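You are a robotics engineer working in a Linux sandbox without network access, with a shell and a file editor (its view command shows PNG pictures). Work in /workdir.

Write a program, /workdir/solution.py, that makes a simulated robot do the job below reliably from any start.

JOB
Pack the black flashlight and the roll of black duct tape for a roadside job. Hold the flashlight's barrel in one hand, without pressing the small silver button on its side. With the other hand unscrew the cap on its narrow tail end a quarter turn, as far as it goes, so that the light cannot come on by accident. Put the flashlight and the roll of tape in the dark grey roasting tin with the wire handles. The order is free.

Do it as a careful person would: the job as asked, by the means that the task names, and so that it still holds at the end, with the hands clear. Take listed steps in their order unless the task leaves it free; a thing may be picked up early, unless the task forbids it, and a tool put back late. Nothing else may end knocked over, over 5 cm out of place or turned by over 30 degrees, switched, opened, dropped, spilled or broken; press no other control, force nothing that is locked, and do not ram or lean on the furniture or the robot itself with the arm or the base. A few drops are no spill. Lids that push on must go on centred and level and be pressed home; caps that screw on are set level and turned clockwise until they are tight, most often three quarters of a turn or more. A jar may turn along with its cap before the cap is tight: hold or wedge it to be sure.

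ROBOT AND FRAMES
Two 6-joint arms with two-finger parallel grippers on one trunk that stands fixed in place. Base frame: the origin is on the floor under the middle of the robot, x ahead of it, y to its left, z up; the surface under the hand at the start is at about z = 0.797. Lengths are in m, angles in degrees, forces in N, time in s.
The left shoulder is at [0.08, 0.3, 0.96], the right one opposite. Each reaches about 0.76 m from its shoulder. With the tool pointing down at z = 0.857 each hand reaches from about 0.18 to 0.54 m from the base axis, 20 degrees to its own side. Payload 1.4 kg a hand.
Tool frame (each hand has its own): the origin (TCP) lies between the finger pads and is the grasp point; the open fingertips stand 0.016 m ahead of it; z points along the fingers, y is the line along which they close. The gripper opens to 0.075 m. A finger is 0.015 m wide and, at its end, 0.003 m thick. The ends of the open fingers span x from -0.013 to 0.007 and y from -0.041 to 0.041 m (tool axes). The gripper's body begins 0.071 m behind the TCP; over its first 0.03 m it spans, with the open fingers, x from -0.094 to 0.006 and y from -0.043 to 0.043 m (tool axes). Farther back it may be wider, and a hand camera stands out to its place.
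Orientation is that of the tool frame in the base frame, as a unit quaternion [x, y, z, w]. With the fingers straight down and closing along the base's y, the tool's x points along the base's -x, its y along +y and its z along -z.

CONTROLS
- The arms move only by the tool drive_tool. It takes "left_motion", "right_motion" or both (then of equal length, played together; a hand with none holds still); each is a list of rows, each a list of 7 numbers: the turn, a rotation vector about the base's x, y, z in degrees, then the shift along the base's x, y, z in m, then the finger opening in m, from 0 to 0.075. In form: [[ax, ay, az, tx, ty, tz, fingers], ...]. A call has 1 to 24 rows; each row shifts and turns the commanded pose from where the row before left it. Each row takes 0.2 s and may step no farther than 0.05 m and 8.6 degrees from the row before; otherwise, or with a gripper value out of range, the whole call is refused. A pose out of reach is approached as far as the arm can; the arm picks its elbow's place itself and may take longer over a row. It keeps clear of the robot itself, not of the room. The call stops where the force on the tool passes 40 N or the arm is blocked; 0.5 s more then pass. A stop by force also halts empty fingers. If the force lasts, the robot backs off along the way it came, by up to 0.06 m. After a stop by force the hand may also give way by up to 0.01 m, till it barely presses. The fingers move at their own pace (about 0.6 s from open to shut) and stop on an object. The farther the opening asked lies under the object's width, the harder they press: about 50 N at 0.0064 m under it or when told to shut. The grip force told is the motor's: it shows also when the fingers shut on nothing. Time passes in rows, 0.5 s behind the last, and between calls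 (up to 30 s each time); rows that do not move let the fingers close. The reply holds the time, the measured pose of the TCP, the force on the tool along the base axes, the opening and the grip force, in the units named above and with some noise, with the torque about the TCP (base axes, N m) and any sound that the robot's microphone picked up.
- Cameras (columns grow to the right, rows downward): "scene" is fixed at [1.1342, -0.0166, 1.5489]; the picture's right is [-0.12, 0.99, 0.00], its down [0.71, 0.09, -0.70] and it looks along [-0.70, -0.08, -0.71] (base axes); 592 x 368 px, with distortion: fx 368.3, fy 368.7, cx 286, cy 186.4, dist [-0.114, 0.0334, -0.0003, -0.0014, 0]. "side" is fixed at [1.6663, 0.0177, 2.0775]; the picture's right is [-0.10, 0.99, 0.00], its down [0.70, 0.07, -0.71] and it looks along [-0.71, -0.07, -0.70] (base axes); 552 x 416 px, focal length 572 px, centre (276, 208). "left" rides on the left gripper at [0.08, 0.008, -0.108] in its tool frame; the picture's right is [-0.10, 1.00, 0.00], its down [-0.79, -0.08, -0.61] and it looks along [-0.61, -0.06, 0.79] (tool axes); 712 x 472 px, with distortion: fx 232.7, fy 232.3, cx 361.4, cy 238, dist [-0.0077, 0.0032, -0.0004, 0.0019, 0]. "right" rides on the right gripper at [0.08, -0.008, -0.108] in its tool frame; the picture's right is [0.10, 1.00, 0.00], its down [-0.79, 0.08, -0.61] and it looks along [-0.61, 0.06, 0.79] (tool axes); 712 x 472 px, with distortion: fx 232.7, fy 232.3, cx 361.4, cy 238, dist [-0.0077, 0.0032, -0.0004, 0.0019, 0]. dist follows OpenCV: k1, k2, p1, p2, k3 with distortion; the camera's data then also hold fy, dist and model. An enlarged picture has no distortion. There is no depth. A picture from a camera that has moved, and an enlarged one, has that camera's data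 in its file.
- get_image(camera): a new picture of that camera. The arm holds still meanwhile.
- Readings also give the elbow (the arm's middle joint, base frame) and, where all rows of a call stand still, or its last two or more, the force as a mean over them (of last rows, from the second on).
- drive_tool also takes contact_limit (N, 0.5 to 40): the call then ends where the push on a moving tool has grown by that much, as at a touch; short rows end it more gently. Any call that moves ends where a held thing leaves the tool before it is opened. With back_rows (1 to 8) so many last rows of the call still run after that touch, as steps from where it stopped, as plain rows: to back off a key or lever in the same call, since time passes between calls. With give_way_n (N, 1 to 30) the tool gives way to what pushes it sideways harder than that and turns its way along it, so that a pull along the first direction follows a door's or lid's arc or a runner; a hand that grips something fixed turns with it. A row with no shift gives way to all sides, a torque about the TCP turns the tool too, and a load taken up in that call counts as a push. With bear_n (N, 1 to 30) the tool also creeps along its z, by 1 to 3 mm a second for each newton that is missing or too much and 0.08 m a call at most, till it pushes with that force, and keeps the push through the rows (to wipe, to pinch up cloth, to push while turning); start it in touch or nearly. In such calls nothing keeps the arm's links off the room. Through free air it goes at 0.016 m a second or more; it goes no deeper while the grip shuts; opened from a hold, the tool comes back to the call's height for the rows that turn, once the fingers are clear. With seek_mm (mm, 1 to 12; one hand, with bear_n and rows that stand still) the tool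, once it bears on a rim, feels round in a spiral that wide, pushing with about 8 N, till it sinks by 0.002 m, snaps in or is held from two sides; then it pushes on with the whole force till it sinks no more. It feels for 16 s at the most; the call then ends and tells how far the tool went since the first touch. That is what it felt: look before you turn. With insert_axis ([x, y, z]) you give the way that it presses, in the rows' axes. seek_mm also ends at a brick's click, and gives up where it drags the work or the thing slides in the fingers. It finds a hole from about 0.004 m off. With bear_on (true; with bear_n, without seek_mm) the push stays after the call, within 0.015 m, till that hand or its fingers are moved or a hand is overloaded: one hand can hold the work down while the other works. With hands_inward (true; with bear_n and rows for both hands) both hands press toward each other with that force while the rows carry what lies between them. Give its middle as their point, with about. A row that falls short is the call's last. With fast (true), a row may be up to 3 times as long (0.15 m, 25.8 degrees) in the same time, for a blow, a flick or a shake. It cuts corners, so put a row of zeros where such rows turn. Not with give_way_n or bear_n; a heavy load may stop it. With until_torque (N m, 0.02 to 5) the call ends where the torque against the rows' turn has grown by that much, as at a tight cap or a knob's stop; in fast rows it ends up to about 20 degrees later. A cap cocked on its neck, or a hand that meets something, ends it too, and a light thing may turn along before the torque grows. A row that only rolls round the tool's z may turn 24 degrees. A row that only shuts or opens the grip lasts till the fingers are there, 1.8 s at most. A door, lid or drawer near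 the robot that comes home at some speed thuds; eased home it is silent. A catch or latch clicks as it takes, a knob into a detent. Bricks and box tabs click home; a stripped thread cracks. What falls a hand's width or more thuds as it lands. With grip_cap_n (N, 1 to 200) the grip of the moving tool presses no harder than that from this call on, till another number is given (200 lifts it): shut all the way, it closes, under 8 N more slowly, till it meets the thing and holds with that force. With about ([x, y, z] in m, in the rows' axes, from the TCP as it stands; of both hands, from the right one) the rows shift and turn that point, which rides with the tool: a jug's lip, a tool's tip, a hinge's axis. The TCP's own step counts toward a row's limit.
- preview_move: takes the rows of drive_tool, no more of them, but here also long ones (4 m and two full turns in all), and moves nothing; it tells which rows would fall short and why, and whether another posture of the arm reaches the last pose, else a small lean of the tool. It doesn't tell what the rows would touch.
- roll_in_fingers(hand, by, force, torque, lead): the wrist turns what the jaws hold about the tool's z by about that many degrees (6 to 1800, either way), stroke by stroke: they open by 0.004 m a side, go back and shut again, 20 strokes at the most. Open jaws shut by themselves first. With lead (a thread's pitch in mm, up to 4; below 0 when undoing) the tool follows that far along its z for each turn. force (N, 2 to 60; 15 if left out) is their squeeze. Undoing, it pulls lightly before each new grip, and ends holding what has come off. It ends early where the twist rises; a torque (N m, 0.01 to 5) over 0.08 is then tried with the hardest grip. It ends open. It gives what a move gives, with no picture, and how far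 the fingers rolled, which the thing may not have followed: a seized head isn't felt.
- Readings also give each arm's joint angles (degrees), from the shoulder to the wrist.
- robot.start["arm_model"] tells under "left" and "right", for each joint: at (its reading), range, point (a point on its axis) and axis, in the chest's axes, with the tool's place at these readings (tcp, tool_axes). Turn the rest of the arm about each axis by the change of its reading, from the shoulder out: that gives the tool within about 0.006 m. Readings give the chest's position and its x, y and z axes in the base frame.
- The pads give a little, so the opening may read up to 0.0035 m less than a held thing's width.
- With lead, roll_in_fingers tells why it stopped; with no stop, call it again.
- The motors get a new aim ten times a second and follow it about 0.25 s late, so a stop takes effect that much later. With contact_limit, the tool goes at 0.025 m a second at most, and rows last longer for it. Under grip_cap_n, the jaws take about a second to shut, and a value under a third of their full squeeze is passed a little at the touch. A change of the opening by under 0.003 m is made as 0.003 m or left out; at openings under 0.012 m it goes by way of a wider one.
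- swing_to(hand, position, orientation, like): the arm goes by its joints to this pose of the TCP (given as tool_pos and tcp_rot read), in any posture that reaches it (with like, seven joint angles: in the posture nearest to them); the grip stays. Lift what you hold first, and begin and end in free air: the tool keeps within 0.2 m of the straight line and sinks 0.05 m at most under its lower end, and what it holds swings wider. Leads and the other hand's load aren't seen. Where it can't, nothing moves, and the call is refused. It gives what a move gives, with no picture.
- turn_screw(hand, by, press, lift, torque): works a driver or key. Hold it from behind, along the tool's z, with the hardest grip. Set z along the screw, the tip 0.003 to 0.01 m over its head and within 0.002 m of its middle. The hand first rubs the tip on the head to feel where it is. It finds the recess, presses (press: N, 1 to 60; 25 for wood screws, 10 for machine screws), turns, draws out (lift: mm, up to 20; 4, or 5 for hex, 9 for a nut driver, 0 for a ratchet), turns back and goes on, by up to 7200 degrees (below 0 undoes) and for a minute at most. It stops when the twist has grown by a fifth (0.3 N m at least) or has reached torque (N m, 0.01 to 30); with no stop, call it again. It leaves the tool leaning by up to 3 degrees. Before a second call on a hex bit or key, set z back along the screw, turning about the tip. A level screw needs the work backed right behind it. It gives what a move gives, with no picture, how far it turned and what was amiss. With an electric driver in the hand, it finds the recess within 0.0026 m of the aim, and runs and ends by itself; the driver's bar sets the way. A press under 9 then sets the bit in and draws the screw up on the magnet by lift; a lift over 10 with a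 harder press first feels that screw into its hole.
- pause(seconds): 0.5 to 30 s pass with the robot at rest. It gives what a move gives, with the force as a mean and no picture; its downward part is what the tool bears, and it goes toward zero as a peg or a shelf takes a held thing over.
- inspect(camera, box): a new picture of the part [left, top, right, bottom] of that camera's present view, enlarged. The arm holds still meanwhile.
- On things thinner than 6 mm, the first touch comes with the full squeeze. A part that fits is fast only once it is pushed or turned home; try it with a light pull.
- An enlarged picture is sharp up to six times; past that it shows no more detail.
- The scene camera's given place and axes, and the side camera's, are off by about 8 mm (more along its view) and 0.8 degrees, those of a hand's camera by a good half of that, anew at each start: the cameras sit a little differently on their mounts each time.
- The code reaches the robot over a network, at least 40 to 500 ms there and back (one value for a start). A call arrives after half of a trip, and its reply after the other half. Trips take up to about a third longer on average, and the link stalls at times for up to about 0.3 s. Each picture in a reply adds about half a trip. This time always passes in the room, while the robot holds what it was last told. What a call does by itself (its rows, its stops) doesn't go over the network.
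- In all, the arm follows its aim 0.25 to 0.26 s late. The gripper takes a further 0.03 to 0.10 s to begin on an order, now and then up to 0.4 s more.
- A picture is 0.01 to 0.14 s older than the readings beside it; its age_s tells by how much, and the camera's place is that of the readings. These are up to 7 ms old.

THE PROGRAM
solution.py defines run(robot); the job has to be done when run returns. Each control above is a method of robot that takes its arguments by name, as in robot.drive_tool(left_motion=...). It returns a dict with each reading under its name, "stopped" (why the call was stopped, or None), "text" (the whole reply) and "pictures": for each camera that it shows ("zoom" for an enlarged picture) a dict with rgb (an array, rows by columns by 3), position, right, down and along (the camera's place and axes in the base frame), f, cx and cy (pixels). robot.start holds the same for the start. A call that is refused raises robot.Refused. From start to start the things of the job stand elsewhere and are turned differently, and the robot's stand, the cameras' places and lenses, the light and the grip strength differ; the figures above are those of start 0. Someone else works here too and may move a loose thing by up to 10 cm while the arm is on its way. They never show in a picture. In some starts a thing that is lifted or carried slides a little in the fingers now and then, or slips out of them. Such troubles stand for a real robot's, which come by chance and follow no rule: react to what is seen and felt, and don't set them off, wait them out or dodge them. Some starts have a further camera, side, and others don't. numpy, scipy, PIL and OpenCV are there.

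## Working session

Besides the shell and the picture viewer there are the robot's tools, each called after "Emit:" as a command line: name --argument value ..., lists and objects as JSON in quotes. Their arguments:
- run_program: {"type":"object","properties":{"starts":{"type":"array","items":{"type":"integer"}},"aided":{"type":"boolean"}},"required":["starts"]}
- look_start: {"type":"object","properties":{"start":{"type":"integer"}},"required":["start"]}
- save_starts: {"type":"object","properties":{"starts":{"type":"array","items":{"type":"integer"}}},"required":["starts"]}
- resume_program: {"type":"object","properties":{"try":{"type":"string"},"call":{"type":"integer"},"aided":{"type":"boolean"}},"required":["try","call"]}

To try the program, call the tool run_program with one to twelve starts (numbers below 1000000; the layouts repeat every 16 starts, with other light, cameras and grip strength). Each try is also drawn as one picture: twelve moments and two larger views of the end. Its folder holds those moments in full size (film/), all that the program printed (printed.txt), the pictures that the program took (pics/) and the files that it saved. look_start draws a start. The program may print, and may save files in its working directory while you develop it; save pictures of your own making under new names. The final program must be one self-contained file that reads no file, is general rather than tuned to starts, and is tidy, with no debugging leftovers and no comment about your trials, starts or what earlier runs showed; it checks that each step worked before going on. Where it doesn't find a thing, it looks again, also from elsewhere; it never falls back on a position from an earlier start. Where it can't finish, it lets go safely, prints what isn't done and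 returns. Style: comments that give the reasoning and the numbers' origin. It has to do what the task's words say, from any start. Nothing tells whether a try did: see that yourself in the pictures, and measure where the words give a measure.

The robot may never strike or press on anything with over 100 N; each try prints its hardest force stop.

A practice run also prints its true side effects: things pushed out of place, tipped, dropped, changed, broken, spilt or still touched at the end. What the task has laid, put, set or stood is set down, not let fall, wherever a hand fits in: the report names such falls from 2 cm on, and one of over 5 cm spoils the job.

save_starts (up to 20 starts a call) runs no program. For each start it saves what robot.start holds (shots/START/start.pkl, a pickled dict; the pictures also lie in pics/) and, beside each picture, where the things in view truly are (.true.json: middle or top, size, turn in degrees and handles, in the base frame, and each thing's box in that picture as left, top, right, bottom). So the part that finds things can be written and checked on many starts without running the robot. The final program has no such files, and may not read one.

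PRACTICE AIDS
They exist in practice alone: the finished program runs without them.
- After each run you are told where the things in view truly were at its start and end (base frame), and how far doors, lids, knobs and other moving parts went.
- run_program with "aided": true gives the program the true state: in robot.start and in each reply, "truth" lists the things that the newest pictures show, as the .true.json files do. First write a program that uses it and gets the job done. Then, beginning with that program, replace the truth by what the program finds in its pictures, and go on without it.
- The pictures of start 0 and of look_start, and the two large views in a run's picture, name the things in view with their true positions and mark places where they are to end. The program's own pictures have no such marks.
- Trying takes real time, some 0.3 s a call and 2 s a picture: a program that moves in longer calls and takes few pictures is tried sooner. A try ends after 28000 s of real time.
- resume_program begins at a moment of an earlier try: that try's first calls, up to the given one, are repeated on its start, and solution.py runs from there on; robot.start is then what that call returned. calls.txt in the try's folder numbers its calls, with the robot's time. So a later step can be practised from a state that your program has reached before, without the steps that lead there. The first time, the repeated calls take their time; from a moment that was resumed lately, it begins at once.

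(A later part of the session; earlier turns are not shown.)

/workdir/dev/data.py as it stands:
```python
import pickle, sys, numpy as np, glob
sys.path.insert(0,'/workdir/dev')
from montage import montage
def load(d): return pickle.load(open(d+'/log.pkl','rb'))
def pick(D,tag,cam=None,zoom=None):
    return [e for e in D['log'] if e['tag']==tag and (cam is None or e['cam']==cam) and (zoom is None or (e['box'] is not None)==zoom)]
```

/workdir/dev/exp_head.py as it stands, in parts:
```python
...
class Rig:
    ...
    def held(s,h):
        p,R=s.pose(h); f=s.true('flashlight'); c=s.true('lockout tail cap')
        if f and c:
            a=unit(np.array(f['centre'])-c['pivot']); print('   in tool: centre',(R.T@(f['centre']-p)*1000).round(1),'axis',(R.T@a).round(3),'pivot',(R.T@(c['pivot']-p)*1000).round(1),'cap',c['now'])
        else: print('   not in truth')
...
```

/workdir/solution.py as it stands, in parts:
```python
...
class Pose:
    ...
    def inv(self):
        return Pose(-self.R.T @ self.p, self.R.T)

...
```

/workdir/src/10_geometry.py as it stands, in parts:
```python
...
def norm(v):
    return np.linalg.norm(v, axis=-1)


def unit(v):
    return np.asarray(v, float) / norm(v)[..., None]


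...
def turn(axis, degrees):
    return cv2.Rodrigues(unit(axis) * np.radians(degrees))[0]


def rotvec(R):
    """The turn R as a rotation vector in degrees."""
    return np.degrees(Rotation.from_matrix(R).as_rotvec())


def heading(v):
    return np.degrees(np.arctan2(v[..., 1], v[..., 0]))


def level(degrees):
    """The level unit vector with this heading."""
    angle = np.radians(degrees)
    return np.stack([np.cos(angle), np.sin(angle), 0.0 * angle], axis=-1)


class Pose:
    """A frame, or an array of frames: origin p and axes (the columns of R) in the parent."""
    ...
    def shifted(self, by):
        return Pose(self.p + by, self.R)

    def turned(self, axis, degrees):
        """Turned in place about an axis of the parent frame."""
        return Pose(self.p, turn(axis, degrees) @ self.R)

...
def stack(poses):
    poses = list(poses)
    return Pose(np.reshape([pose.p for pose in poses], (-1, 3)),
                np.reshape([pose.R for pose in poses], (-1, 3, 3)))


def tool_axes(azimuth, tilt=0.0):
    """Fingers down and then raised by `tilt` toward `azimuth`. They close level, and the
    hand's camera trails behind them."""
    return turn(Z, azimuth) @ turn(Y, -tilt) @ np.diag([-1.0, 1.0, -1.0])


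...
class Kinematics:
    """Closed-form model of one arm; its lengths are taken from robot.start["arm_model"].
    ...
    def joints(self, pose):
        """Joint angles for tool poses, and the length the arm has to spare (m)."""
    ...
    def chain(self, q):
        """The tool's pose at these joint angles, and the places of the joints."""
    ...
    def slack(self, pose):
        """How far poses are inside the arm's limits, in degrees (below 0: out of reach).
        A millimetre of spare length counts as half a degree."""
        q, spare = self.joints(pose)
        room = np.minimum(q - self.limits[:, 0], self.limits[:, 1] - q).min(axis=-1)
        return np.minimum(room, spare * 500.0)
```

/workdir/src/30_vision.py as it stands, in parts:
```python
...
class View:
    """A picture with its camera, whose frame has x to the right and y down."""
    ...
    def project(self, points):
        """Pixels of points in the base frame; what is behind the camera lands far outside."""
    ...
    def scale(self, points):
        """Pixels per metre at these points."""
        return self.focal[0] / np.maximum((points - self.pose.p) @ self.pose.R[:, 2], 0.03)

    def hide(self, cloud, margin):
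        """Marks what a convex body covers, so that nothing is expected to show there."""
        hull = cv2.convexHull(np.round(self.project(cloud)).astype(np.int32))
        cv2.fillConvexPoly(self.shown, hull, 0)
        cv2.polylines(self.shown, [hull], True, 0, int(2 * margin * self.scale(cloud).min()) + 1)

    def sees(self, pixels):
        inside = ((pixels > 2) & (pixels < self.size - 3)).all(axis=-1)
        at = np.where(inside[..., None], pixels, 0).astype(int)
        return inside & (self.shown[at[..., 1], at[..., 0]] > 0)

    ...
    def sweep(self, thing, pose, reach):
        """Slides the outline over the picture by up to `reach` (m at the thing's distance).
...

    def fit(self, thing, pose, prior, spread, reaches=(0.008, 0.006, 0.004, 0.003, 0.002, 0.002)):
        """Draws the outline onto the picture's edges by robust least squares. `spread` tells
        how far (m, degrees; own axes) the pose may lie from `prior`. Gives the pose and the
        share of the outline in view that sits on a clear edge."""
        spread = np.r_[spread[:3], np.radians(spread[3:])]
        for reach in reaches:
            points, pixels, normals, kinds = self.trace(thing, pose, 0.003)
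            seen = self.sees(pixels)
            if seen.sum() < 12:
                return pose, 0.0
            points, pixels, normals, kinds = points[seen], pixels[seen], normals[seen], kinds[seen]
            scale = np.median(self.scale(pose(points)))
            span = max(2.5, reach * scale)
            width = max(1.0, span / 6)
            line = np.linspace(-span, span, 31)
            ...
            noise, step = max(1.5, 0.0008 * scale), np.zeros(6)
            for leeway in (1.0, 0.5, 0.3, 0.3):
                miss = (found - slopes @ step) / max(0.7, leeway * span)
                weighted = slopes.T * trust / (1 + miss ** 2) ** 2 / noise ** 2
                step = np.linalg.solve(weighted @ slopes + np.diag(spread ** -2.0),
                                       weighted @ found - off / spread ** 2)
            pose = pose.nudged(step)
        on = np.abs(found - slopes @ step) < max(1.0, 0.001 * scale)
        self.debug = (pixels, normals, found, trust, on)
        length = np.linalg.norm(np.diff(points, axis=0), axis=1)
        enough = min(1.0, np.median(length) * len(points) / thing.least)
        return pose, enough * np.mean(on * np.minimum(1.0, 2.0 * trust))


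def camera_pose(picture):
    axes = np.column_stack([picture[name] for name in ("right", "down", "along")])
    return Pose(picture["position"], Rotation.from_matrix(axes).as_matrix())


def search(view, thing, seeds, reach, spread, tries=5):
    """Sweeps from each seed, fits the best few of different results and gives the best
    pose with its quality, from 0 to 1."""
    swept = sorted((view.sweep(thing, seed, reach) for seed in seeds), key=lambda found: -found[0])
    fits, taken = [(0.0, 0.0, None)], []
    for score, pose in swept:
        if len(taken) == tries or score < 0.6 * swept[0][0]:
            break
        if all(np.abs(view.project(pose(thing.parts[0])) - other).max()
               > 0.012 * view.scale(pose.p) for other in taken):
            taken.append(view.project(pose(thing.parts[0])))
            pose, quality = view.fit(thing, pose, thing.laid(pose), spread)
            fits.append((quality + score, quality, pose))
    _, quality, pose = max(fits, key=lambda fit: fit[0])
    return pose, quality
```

```bash
cd /workdir; cat > src/20_things.py <<'E'


# ------------------------------------------------------------------ shapes
# Sizes of the things and of the hand were measured in enlarged pictures.

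TABLE = 0.797                 # the surface under the hands, as told
OPEN = 0.075                  # the gripper's full opening, as told

# Kinds of edge: what a picture does across them, going outward. The two numbers weigh the
# change in brightness and in blueness so that a clear edge comes to about 1.
DARK, LIGHT, BLUE, TAN = np.array([(2.5, 0.0), (-2.5, 0.0), (0.0, -12.0), (0.0, 8.0)])


def ring(radius, z, half=(0.0, 0.0), count=48):
    """A level circle or, with `half`, a rectangle with rounded corners; anticlockwise."""
    around = level((np.arange(count) + 0.5) * 360.0 / count)[:, :2]
    return np.column_stack([radius * around + np.sign(around) * half, np.full(count, z)])


def box(xs, ys, zs):
    return np.array(list(itertools.product(xs, ys, zs)))


def dotted(line, step, closed=True):
    """Evenly spaced points along a line of points, and its direction at each."""
    line = np.vstack([line, line[:1]]) if closed else np.asarray(line, float)
    way = np.r_[0.0, np.cumsum(norm(np.diff(line, axis=0)))]
    marks = np.linspace(0.0, way[-1], max(2, int(way[-1] / step)) + 1)
    dots = np.column_stack([np.interp(marks, way, column) for column in line.T])
    return (dots[1:] + dots[:-1]) / 2, unit(np.diff(dots, axis=0))


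def flatten(points, eye, along):
    """The points as a pinhole at `eye` sees them when it looks along `along`."""
    right = unit(np.cross(along, [0.36, 0.48, 0.8]))      # any direction square to the view
    rays = points - eye
    flat = np.column_stack([rays @ right, rays @ np.cross(right, along)])
    return (flat / np.maximum(rays @ along, 1e-3)[:, None]).astype(np.float32)


def silhouette(cloud, eye, along):
    """Those points of a convex body that make its outline, anticlockwise."""
    return cloud[cv2.convexHull(flatten(cloud, eye, along), returnPoints=False)[:, 0]]


def beside(points, cloud, eye, along):
    """Which points lie outside a convex body's outline."""
    hull = cv2.convexHull(flatten(cloud, eye, along))[:, 0]
    sides, offsets = np.roll(hull, -1, axis=0) - hull, flatten(points, eye, along)[:, None] - hull
    return (sides[:, 0] * offsets[..., 1] < sides[:, 1] * offsets[..., 0]).any(axis=1)


def edges(*pieces):
    """Joins pieces of (points, directions, kind of edge) into three arrays."""
    return (np.vstack([piece[0] for piece in pieces]), np.vstack([piece[1] for piece in pieces]),
            np.vstack([np.broadcast_to(piece[2], (len(piece[0]), 2)) for piece in pieces]))


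def beyond(points, half):
    """Level distance from a rectangle about the origin (below 0: inside)."""
    over = np.abs(points[..., :2]) - half
    return norm(np.maximum(over, 0.0)) + np.minimum(over.max(axis=-1), 0.0)


class Thing:
    """A rigid thing of known shape.

    rest       its frame when it lies on the table at the origin
    parts      convex point clouds that make up its body
    yaws       the headings to try when searching for it
    gap        half the width of its narrowest even patch
    outline()  its edges from `eye` (own frame), anticlockwise, about `step` apart
    distance() from points (own frame) to it, as if it were solid down to the table
    and, if it is to be carried:
    foot       points round its edge
    grips      poses of the tool in its frame, and `spins`, the turns that leave it the same
    opening    of the fingers on the way to a grip; widths: what they may read when they hold it
    """

    def lying(self, xy, yaw=0.0):
        return Pose([xy[0], xy[1], TABLE], turn(Z, yaw)) @ self.rest

    def laid(self, pose):
        """The resting pose nearest to `pose`."""
        return self.lying(pose.p, heading(pose.R[:, 0]))


class Flashlight(Thing):
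    """Its x runs from tail to head. The cap is the last 0.02 m of the tail, the barrel runs
    from there to x = 0.005, and the button stands at x = 0.018."""

    name, yaws, gap, spins = "flashlight", range(0, 360, 10), 0.006, [0]
    TAIL, HEAD = -0.088, 0.068
    rest = Pose([0.0, 0.0, 0.0167], turn(Y, -2.4))          # the wider head props it up
    parts = [np.vstack([ring(radius, x, count=36)[:, [2, 0, 1]] for x, radius in profile])
             for profile in ([(TAIL, 0.0115), (TAIL + 0.001, 0.0124), (0.02, 0.0119)],
                             [(0.005, 0.012), (0.012, 0.0139), (0.05, 0.0141)],
                             [(0.034, 0.0163), (0.044, 0.018), (HEAD, 0.0183)])]
    foot = dotted([(TAIL, -0.0125, 0), (HEAD, -0.0185, 0), (HEAD, 0.0185, 0), (TAIL, 0.0125, 0)],
                  0.012)[0]
    foot = np.vstack([foot, box([TAIL], (-0.0125, 0.0125), [0]), box([HEAD], (-0.0185, 0.0185), [0])])
    # From above, with the tips 3 mm off the table. A pad is a triangle that spreads 0.025 m
    # to the tool's -x, so both ways round it stays 0.015 m short of the button.
    grips = stack([Pose([-0.026, 0.0, 0.0035], tool_axes(0, tilt)) for tilt in (0, 7, 14, 21, 28)]
                  + [Pose([-0.014, 0.0, 0.0035], tool_axes(180, tilt)) for tilt in (0, 7, 14, 21, 28)])
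    opening, widths = 0.052, (0.019, 0.0275)

    def __init__(self, covers=()):
        """covers: convex bodies, in its own frame, that hide parts of it."""
        self.covers = list(covers)

    def outline(self, eye, step):
        along = unit(-0.03 * X - eye)
        pieces = []
        for part in self.parts:
            points, ways = dotted(silhouette(part, eye, along), step)
            free = np.all([beside(points, other, eye, along)
                           for other in self.parts + self.covers if other is not part], axis=0)
            pieces.append((points[free], ways[free], DARK))
        return edges(*pieces)

    def distance(self, points):
        radius = np.interp(points[..., 0], [0.0, 0.035], [0.0125, 0.0185])
        half = np.stack(np.broadcast_arrays((self.HEAD - self.TAIL) / 2, radius), axis=-1)
        return np.maximum(beyond(points - X * (self.HEAD + self.TAIL) / 2, half),
                          points[..., 2] - radius)


class Tape(Thing):
    """Its origin is the middle of its top face, which is bluish, with a tan core."""

    name, yaws, gap, spins = "tape", [0], 0.004, range(0, 360, 15)
    OUTER, CORE, HOLE, HEIGHT = 0.058, 0.0405, 0.038, 0.049
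    rest = Pose([0.0, 0.0, HEIGHT + 0.001])
    parts = [np.vstack([ring(OUTER, 0.0), ring(OUTER, -HEIGHT)])]
    foot = ring(OUTER, -HEIGHT, count=24)
    # The roll is wider than the gripper opens, so it is taken by its wall, with the tips
    # 0.028 m down. At 22 degrees of tilt the pads' triangles stand upright.
    grips = stack(Pose([-0.006, side * 0.047, -0.013], tool_axes(0, tilt))
                  for side in (-1, 1) for tilt in (12, 22, 30, 37))
    opening, widths = 0.046, (0.014, 0.032)

    def outline(self, eye, step):
        points, ways = dotted(silhouette(self.parts[0], eye, unit(-0.02 * Z - eye)), 1.5 * step)
        side = points[:, 2] < -0.002
        pieces = [(points[side], ways[side], DARK)]
        if eye[2] > 0.01:
            top, ways = dotted(ring(self.OUTER, 0.0), 1.5 * step)
            near = dot(eye - top, top) > 0
            pieces += [(top, ways, np.where(near[:, None], LIGHT, BLUE)),
                       (*dotted(ring(self.CORE, 0.0), 1.5 * step), TAN)]
        return edges(*pieces)

    def distance(self, points):
        return np.maximum(norm(points[..., :2]) - self.OUTER, points[..., 2])


class Tin(Thing):
    """Its origin is the middle of its rim, and its x runs from handle to handle. RIM, FLOOR
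    and HANDLES are half lengths and half widths."""

    name, yaws, gap = "tin", range(0, 180, 5), 0.007
    HEIGHT, CORNER, LIP, DRAFT = 0.05, 0.036, 0.0085, 0.0115
    RIM, FLOOR, HANDLES = np.array([(0.1475, 0.1), (0.1275, 0.08), (0.17, 0.052)])
    rest = Pose([0.0, 0.0, HEIGHT])
    parts = [np.vstack([ring(CORNER, 0.0, RIM - CORNER), ring(CORNER, -0.004, RIM - CORNER),
                        ring(0.025, 0.002 - HEIGHT, FLOOR - 0.023)])]

    def outline(self, eye, step):
        if step > 0.005:        # in a coarse search it is just a dark patch
            return edges((*dotted(silhouette(self.parts[0], eye, -Z), 2.5 * step), DARK))
        # The foot fades into its shadow, so only the rim is used. It is darker than the table
        # and, on the near side, faintly lighter than the outer wall and the floor behind it.
        rim, ways = dotted(ring(self.CORNER, 0.0, self.RIM - self.CORNER), 2 * step)
        outward = np.cross(ways, Z)
        lean = dot(eye - rim, outward) / max(eye[2], 0.01)
        far, near = lean < 0.45, lean > 0.65
        return edges((rim[far], ways[far], DARK), (rim[near], ways[near], 2 * LIGHT),
                     ((rim - self.LIP * outward)[near], ways[near], 2 * DARK))

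    def outside(self, points):
        """Level distance from the rim's outer edge (below 0: within it)."""
        return beyond(points, self.RIM - self.CORNER) - self.CORNER

    def distance(self, points):
        out, z = self.outside(points), points[..., 2]
        inner = -self.LIP - self.DRAFT * np.clip(-z / self.HEIGHT, 0.0, 1.0)
        wall = np.maximum(inner - out, np.minimum(out, np.maximum(beyond(points, self.HANDLES), -0.004)))
        return np.maximum(wall, z)

    def floor(self, thing, xy, yaw):
        """The pose, in the tin's frame, of a thing that lies on its floor (2 mm thick)."""
        return Pose([xy[0], xy[1], 0.002 - self.HEIGHT], turn(Z, yaw)) @ thing.rest


class Fingers(Thing):
    """The open fingertips in the tool's frame, as the hand's own camera sees them; y is
    counted outward from a finger's pad."""

    gap = 0.003
    PAD = [(-0.027, 0, -0.011), (-0.020, 0, 0.0), (-0.011, 0, 0.011), (-0.005, 0, 0.0165),
           (0.005, 0, 0.0165)]
    BACK = [(0.006, 0.0025, 0.016), (0.006, 0.0065, -0.008), (0.006, 0.015, -0.029)]

    def outline(self, eye, step):
        pieces = []
        for line in (self.PAD, self.BACK):
            points, ways = dotted(np.array(line) + Y * OPEN / 2, step / 2, closed=False)
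            pieces += [(points, -ways, DARK), (points * [1, -1, 1], ways * [1, -1, 1], DARK)]
        return edges(*pieces)


FLASHLIGHT, TAPE, TIN = Flashlight(), Tape(), Tin()

# The hand in the tool's frame. A finger's four long edges run from its tip to the body.
FINGER = np.array([[(0.006, 0, 0.016), (0.006, 0, -0.008), (0.006, 0, -0.06)],
                   [(0.006, 0.003, 0.016), (0.006, 0.0065, -0.008), (0.006, 0.03, -0.06)],
                   [(-0.006, 0, 0.016), (-0.027, 0, -0.008), (-0.094, 0, -0.055)],
                   [(-0.006, 0.003, 0.016), (-0.027, 0.005, -0.008), (-0.094, 0.025, -0.06)]])
BODY = box((-0.094, 0.008), (-0.05, 0.05), (-0.06, -0.11))
CAMERA = box((0.072, 0.098), (-0.021, 0.021), (-0.104, -0.13))
TIP = FINGER[0, 0]


def hand_parts(opening):
    """Convex clouds of the two fingers and the body."""
    finger = FINGER.reshape(-1, 3) + Y * opening / 2
    return [finger, finger * [1, -1, 1], BODY]


def hand_points(opening):
    """Points on the hand that may meet something."""
    finger = np.vstack([FINGER[:, 0]] + [dotted(edge, 0.009, closed=False)[0] for edge in FINGER])
    finger = finger + Y * opening / 2
    body = dotted(BODY[[0, 2, 6, 4]], 0.025)[0]
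    return np.vstack([finger, finger * [1, -1, 1], body, body - 0.05 * Z, CAMERA,
                      np.linspace([0.0, 0.0, -0.12], CAMERA.mean(axis=0), 6)])
E
python3 - <<'E'
f='/workdir/src/30_vision.py'; s=open(f).read()
s=s.replace('''        self.debug = (pixels, normals, found, trust, on)
        length = np.linalg.norm(np.diff(points, axis=0), axis=1)
        enough = min(1.0, np.median(length) * len(points) / thing.least)
        return pose, enough * np.mean(on * np.minimum(1.0, 2.0 * trust))
''','''        self.debug = (pixels, normals, found, trust, on)
        return pose, min(1.0, seen.mean() / least) * np.mean(on * np.minimum(1.0, 2.0 * trust))
''')
s=s.replace('''    def fit(self, thing, pose, prior, spread, reaches=(0.008, 0.006, 0.004, 0.003, 0.002, 0.002)):
        """Draws the outline onto the picture's edges by robust least squares. `spread` tells
        how far (m, degrees; own axes) the pose may lie from `prior`. Gives the pose and the
        share of the outline in view that sits on a clear edge."""
        spread = np.r_[spread[:3], np.radians(spread[3:])]
        for reach in reaches:
''','''    def fit(self, thing, pose, prior, spread, least):
        """Draws the outline onto the picture's edges by robust least squares. `spread` tells
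        how far (m, degrees; own axes) the pose may lie from `prior`. Gives the pose and its
        quality: the share of the outline in view that sits on a clear edge, marked down
        where less than the share `least` of the whole outline is in view."""
        spread = np.r_[spread[:3], np.radians(spread[3:])]
        for reach in np.maximum(thing.gap * np.array([1.3, 1.0, 0.7, 0.5, 0.3, 0.3]), 0.0015):
''')
s=s[:s.index("\n\ndef search(")]
s=s.replace('''

def camera_pose(picture):''','''
    def search(self, thing, seeds, reach, spread, least, prior=None):
        """Sweeps from each seed and fits the best few results that differ. Gives the best
        pose and its quality. Without a prior, each result is held to its own seed."""
        swept = sorted(((*self.sweep(thing, seed, reach), seed) for seed in seeds),
                       key=lambda found: -found[0])
        best, taken = (0.0, None, 0.0), []
        for score, pose, seed in swept:
            if len(taken) == 8 or score <= 0.6 * swept[0][0]:
                break
            pixels = self.project(pose(np.array([0.06 * X, -0.06 * X])))
            if all(np.abs(pixels - other).max() > 1.5 * thing.gap * self.scale(pose.p) for other in taken):
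                taken.append(pixels)
                pose, quality = self.fit(thing, pose, prior or seed, spread, least)
                best = max(best, (quality + 0.5 * score, pose, quality), key=lambda fit: fit[0])
        return best[1:]

    def find(self, thing, spread, least, near=None):
        """Searches the table within the arms' reach, or round `near`, at all headings."""
        step = np.clip(0.15 * norm(self.pose.p - [0.55, 0.0, TABLE]), 0.05, 0.13)
        places = box(np.arange(0.36, 0.9, step), np.arange(-0.55, 0.56, step), [TABLE])
        if near is not None:
            places = places[norm((places - near)[:, :2]) < 0.11 + 0.7 * step]
        places = places[self.sees(self.project(places)) & (self.scale(places) > 180)]
        seeds = [thing.lying(place, yaw) for place in places for yaw in thing.yaws]
        return self.search(thing, seeds, 0.55 * step, spread, least)

    def track(self, thing, guess, spread, least):
        """Searches round a guess, as far as `spread` allows: 2.5 times its height's spread
        along the line of sight and sideways, 10 degrees in heading."""
        ray, reach = unit(guess.p - self.pose.p), max(0.012, 2.5 * spread[2])
        seeds = [(guess @ Pose(R=turn(Z, yaw))).shifted(ray * depth)
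                 for yaw in ((-10, -5, 0, 5, 10) if len(thing.yaws) > 1 else (0,))
                 for depth in np.linspace(-reach, reach, 5)]
        return self.search(thing, seeds, reach, spread, least, guess)


def camera_pose(picture):''')
open(f,'w').write(s)
E
cat > src/40_arm.py <<'E'


# -------------------------------------------------------------------- arms

class Trouble(Exception):
    """A step did not work. The hands let go, and the job goes on from a new look."""


class Link:
    """The robot, with its newest readings."""

    def __init__(self, robot):
        self.robot, self.reading = robot, robot.start

    def drive(self, **arguments):
        self.reading = self.robot.drive_tool(**arguments)
        return self.reading

    def picture(self, camera, box=None):
        if box is None:
            return self.robot.get_image(camera=camera)["pictures"][camera]
        return self.robot.inspect(camera=camera, box=[int(side) for side in box])["pictures"]["zoom"]


def steps(poses):
    """The rows (turn, shift) that lead through these poses."""
    return [np.r_[rotvec(b.R @ a.R.T), b.p - a.p] for a, b in zip(poses, poses[1:])]


class Arm:
    """One arm. The joints are soft, so every move is reckoned from where the tool is read
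    to be: what the arm sagged or trailed before is then carried along as a correction."""

    def __init__(self, link, side):
        self.link, self.side = link, side
        start = link.robot.start
        self.kin = Kinematics(start["arm_model"][side], np.array(start["chest position"]))
        outward = np.sign(self.kin.base[1])
        # Swung 45 degrees out and raised, the arm hides none of the work.
        self.aside = Pose([0.33, outward * 0.56, TABLE + 0.19], tool_axes(outward * 45, 15))
        self.mount = None           # the camera in the tool's frame
        self.opening = OPEN
        self.load, self.held = None, None       # the thing in hand, and its pose in the tool's frame

    @property
    def pose(self):
        read = self.link.reading
        return Pose(read[self.side + "_tool_pos"],
                    Rotation.from_quat(read[self.side + "_tcp_rot"]).as_matrix())

    @property
    def width(self):
        return self.link.reading[self.side + "_gripper_width"]

    def points(self):
        """The hand and its load, in the tool's frame."""
        load = [self.held(part[::3]) for part in self.load.parts] if self.load else []
        return np.vstack([hand_points(self.width)] + load)

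    def view(self, picture=None):
        """A view of the hand's camera, placed by the tool's reading, with the hand masked.
        What it finds is right in relation to the fingers, however far off the reading is."""
        view = View(picture or self.link.picture(self.side), self.pose @ self.mount)
        for part in hand_parts(self.width):
            view.hide(self.pose(part), 0.002)
        return view

    def calibrate(self, picture):
        """Finds the camera's true place from the open fingertips in its picture. The given
        place is off by some 5 mm and half a degree."""
        view = View(picture)
        tool, quality = view.search(Fingers(), [self.pose], 0.016, [0.006] * 3 + [0.6] * 3, 0.8)
        self.mount = (tool if quality > 0.8 else self.pose).inv() @ view.pose
        return quality > 0.8

    def drive(self, rows, **options):
        """Plays rows of (turn, shift). False if the arm's reach ended them early."""
        rows = [[float(value) for value in row] + [float(self.opening)] for row in rows]
        for first in range(0, len(rows), 24):
            reply = self.link.drive(**{self.side + "_motion": rows[first:first + 24]}, **options)
            if self.load and self.width < self.load.widths[0] / 2:
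                name, self.load = self.load.name, None
                raise Trouble("the %s slipped out of the fingers" % name)
            if reply["stopped"] and "until_torque" not in options:
                raise Trouble("the %s arm was stopped: %s" % (self.side, reply["stopped"]))
            if reply["stopped"] or "out of reach" in reply["text"]:
                return False
        return True

    def leaned(self, pose):
        """The pose, leaned toward or away from the shoulder as far as the joints need it."""
        across = np.cross(Z, pose.p - self.kin.base)
        leans = np.arange(-30, 46, 1.5)
        poses = stack(pose.turned(across, -lean) for lean in leans)
        return poses[np.argmax(np.minimum(self.kin.slack(poses), 5.0) - 0.02 * np.abs(leans))]

    def path(self, start, goal, step=0.035):
        """Poses from start to goal, eased at both ends. The tool keeps to the straight line
        and turns as its joints would, which keeps the wrist inside its range; it leans where
        the line would leave the arm's reach."""
        q0, q1 = self.kin.joints(start)[0], self.kin.joints(goal)[0]
        count = max(norm(goal.p - start.p) / step, norm(rotvec(goal.R @ start.R.T)) / 7.0)
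        count = max(1, int(np.ceil(count)) + 2 * (count > 1.0))
        least = min(2.0, self.kin.slack(start), self.kin.slack(goal))
        while True:
            pace = np.minimum(np.minimum(np.arange(1, count + 1), np.arange(count, 0, -1)), 2.5)
            poses = [start]
            for t in np.cumsum(pace)[:-1] / pace.sum():
                pose = Pose(start.p + t * (goal.p - start.p), self.kin.chain(q0 + t * (q1 - q0))[0].R)
                poses.append(pose if self.kin.slack(pose) >= least else self.leaned(pose))
            poses.append(goal)
            rows = np.array(steps(poses))
            # A row may turn by 8.6 degrees and shift by 0.05 m at the most.
            if norm(rows[:, :3]).max() <= 8.4 and norm(rows[:, 3:]).max() <= 0.048:
                return poses
            if count > 72:
                raise Trouble("the %s arm has no smooth way there" % self.side)
            count += 1

    def move(self, goal, step=0.035):
        return self.drive(steps(self.path(self.pose, self.leaned(goal), step)))

    def settle(self, goal, within=0.0015):
        """Takes out what friction and sag have left of the way to goal."""
        goal = self.leaned(goal)
        for _ in range(3):
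            miss, twist = goal.p - self.pose.p, rotvec(goal.R @ self.pose.R.T)
            if norm(miss) < within and norm(twist) < 1.5:
                break
            self.drive([np.r_[np.clip(0.8 * twist, -4, 4), np.clip(0.8 * miss, -0.012, 0.012)]])

    def touch_down(self, goal, depth):
        """Sinks over `goal` until the tool no longer follows, `depth` under it at the most.
        The force reading is mostly friction, but the arm gives about 1 mm a newton, so 5 mm
        of lag is a gentle touch. True if there was one."""
        lags = []
        while self.pose.p[2] > goal.p[2] - depth:
            before = self.pose.p
            sideways = np.clip(0.4 * (goal.p - before), -0.0015, 0.0015)
            self.drive([[0.0, 0.0, 0.0, sideways[0], sideways[1], -0.0035]])
            lags.append(0.0035 - (before[2] - self.pose.p[2]))
            if sum(lags[-3:]) > 0.006:
                return True
        return False

    def fingers(self, opening, force=200.0):
        """Moves the fingers; they squeeze with `force` at the most."""
        self.opening = opening
        self.drive([np.zeros(6)], grip_cap_n=force)
E
git init -q 2>/dev/null; rm src/50_arm.py
cat > dev/pk.py <<'E'
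from lib import *
C=list(itertools.product(np.arange(-0.09,0.091,0.006),np.arange(-0.06,0.061,0.006),range(0,360,5)))
t0=time.time(); S=stack(TIN.floor(FLASHLIGHT,(x,y),a) for x,y,a in C); C=np.array(C)
foot=S(FLASHLIGHT.foot[-4:]); wall=np.where((TIN.outside(foot)<-0.01).all(-1),TIN.distance(foot).min(-1),-1)
k=wall>0.004; S,C,wall=S[k],C[k],wall[k]
T=stack(TIN.floor(TAPE,(x,y),0) for x in np.arange(-0.068,0.069,0.002) for y in np.arange(-0.02,0.021,0.002)); tw=TIN.distance(T(TAPE.foot)).min(-1); T=T[tw>0.003]; tw=tw[tw>0.003]
gap=FLASHLIGHT.distance(S.inv()(T.p*[1,1,0]-Z*0.04))-TAPE.OUTER
room=np.minimum(np.minimum(gap,tw).max(1),wall); print(time.time()-t0,len(S),len(T))
for a in range(0,181,10):
    m=C[:,2]==a
    if m.any(): i=room[m].argmax(); print(a,C[m][i],round(room[m][i]*1000,1),end=' | ')
print([(t,(room>t/1000).sum()) for t in(6,8,10,12,14)])
E
python3 dev/pk.py
```

```text
Traceback (most recent call last):
  File "/workdir/dev/pk.py", line 8, in <module>
    room=np.minimum(np.minimum(gap,tw).max(1),wall); print(time.time()-t0,len(S),len(T))
                                                                          ~~~^^^
TypeError: object of type 'Pose' has no len()
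```

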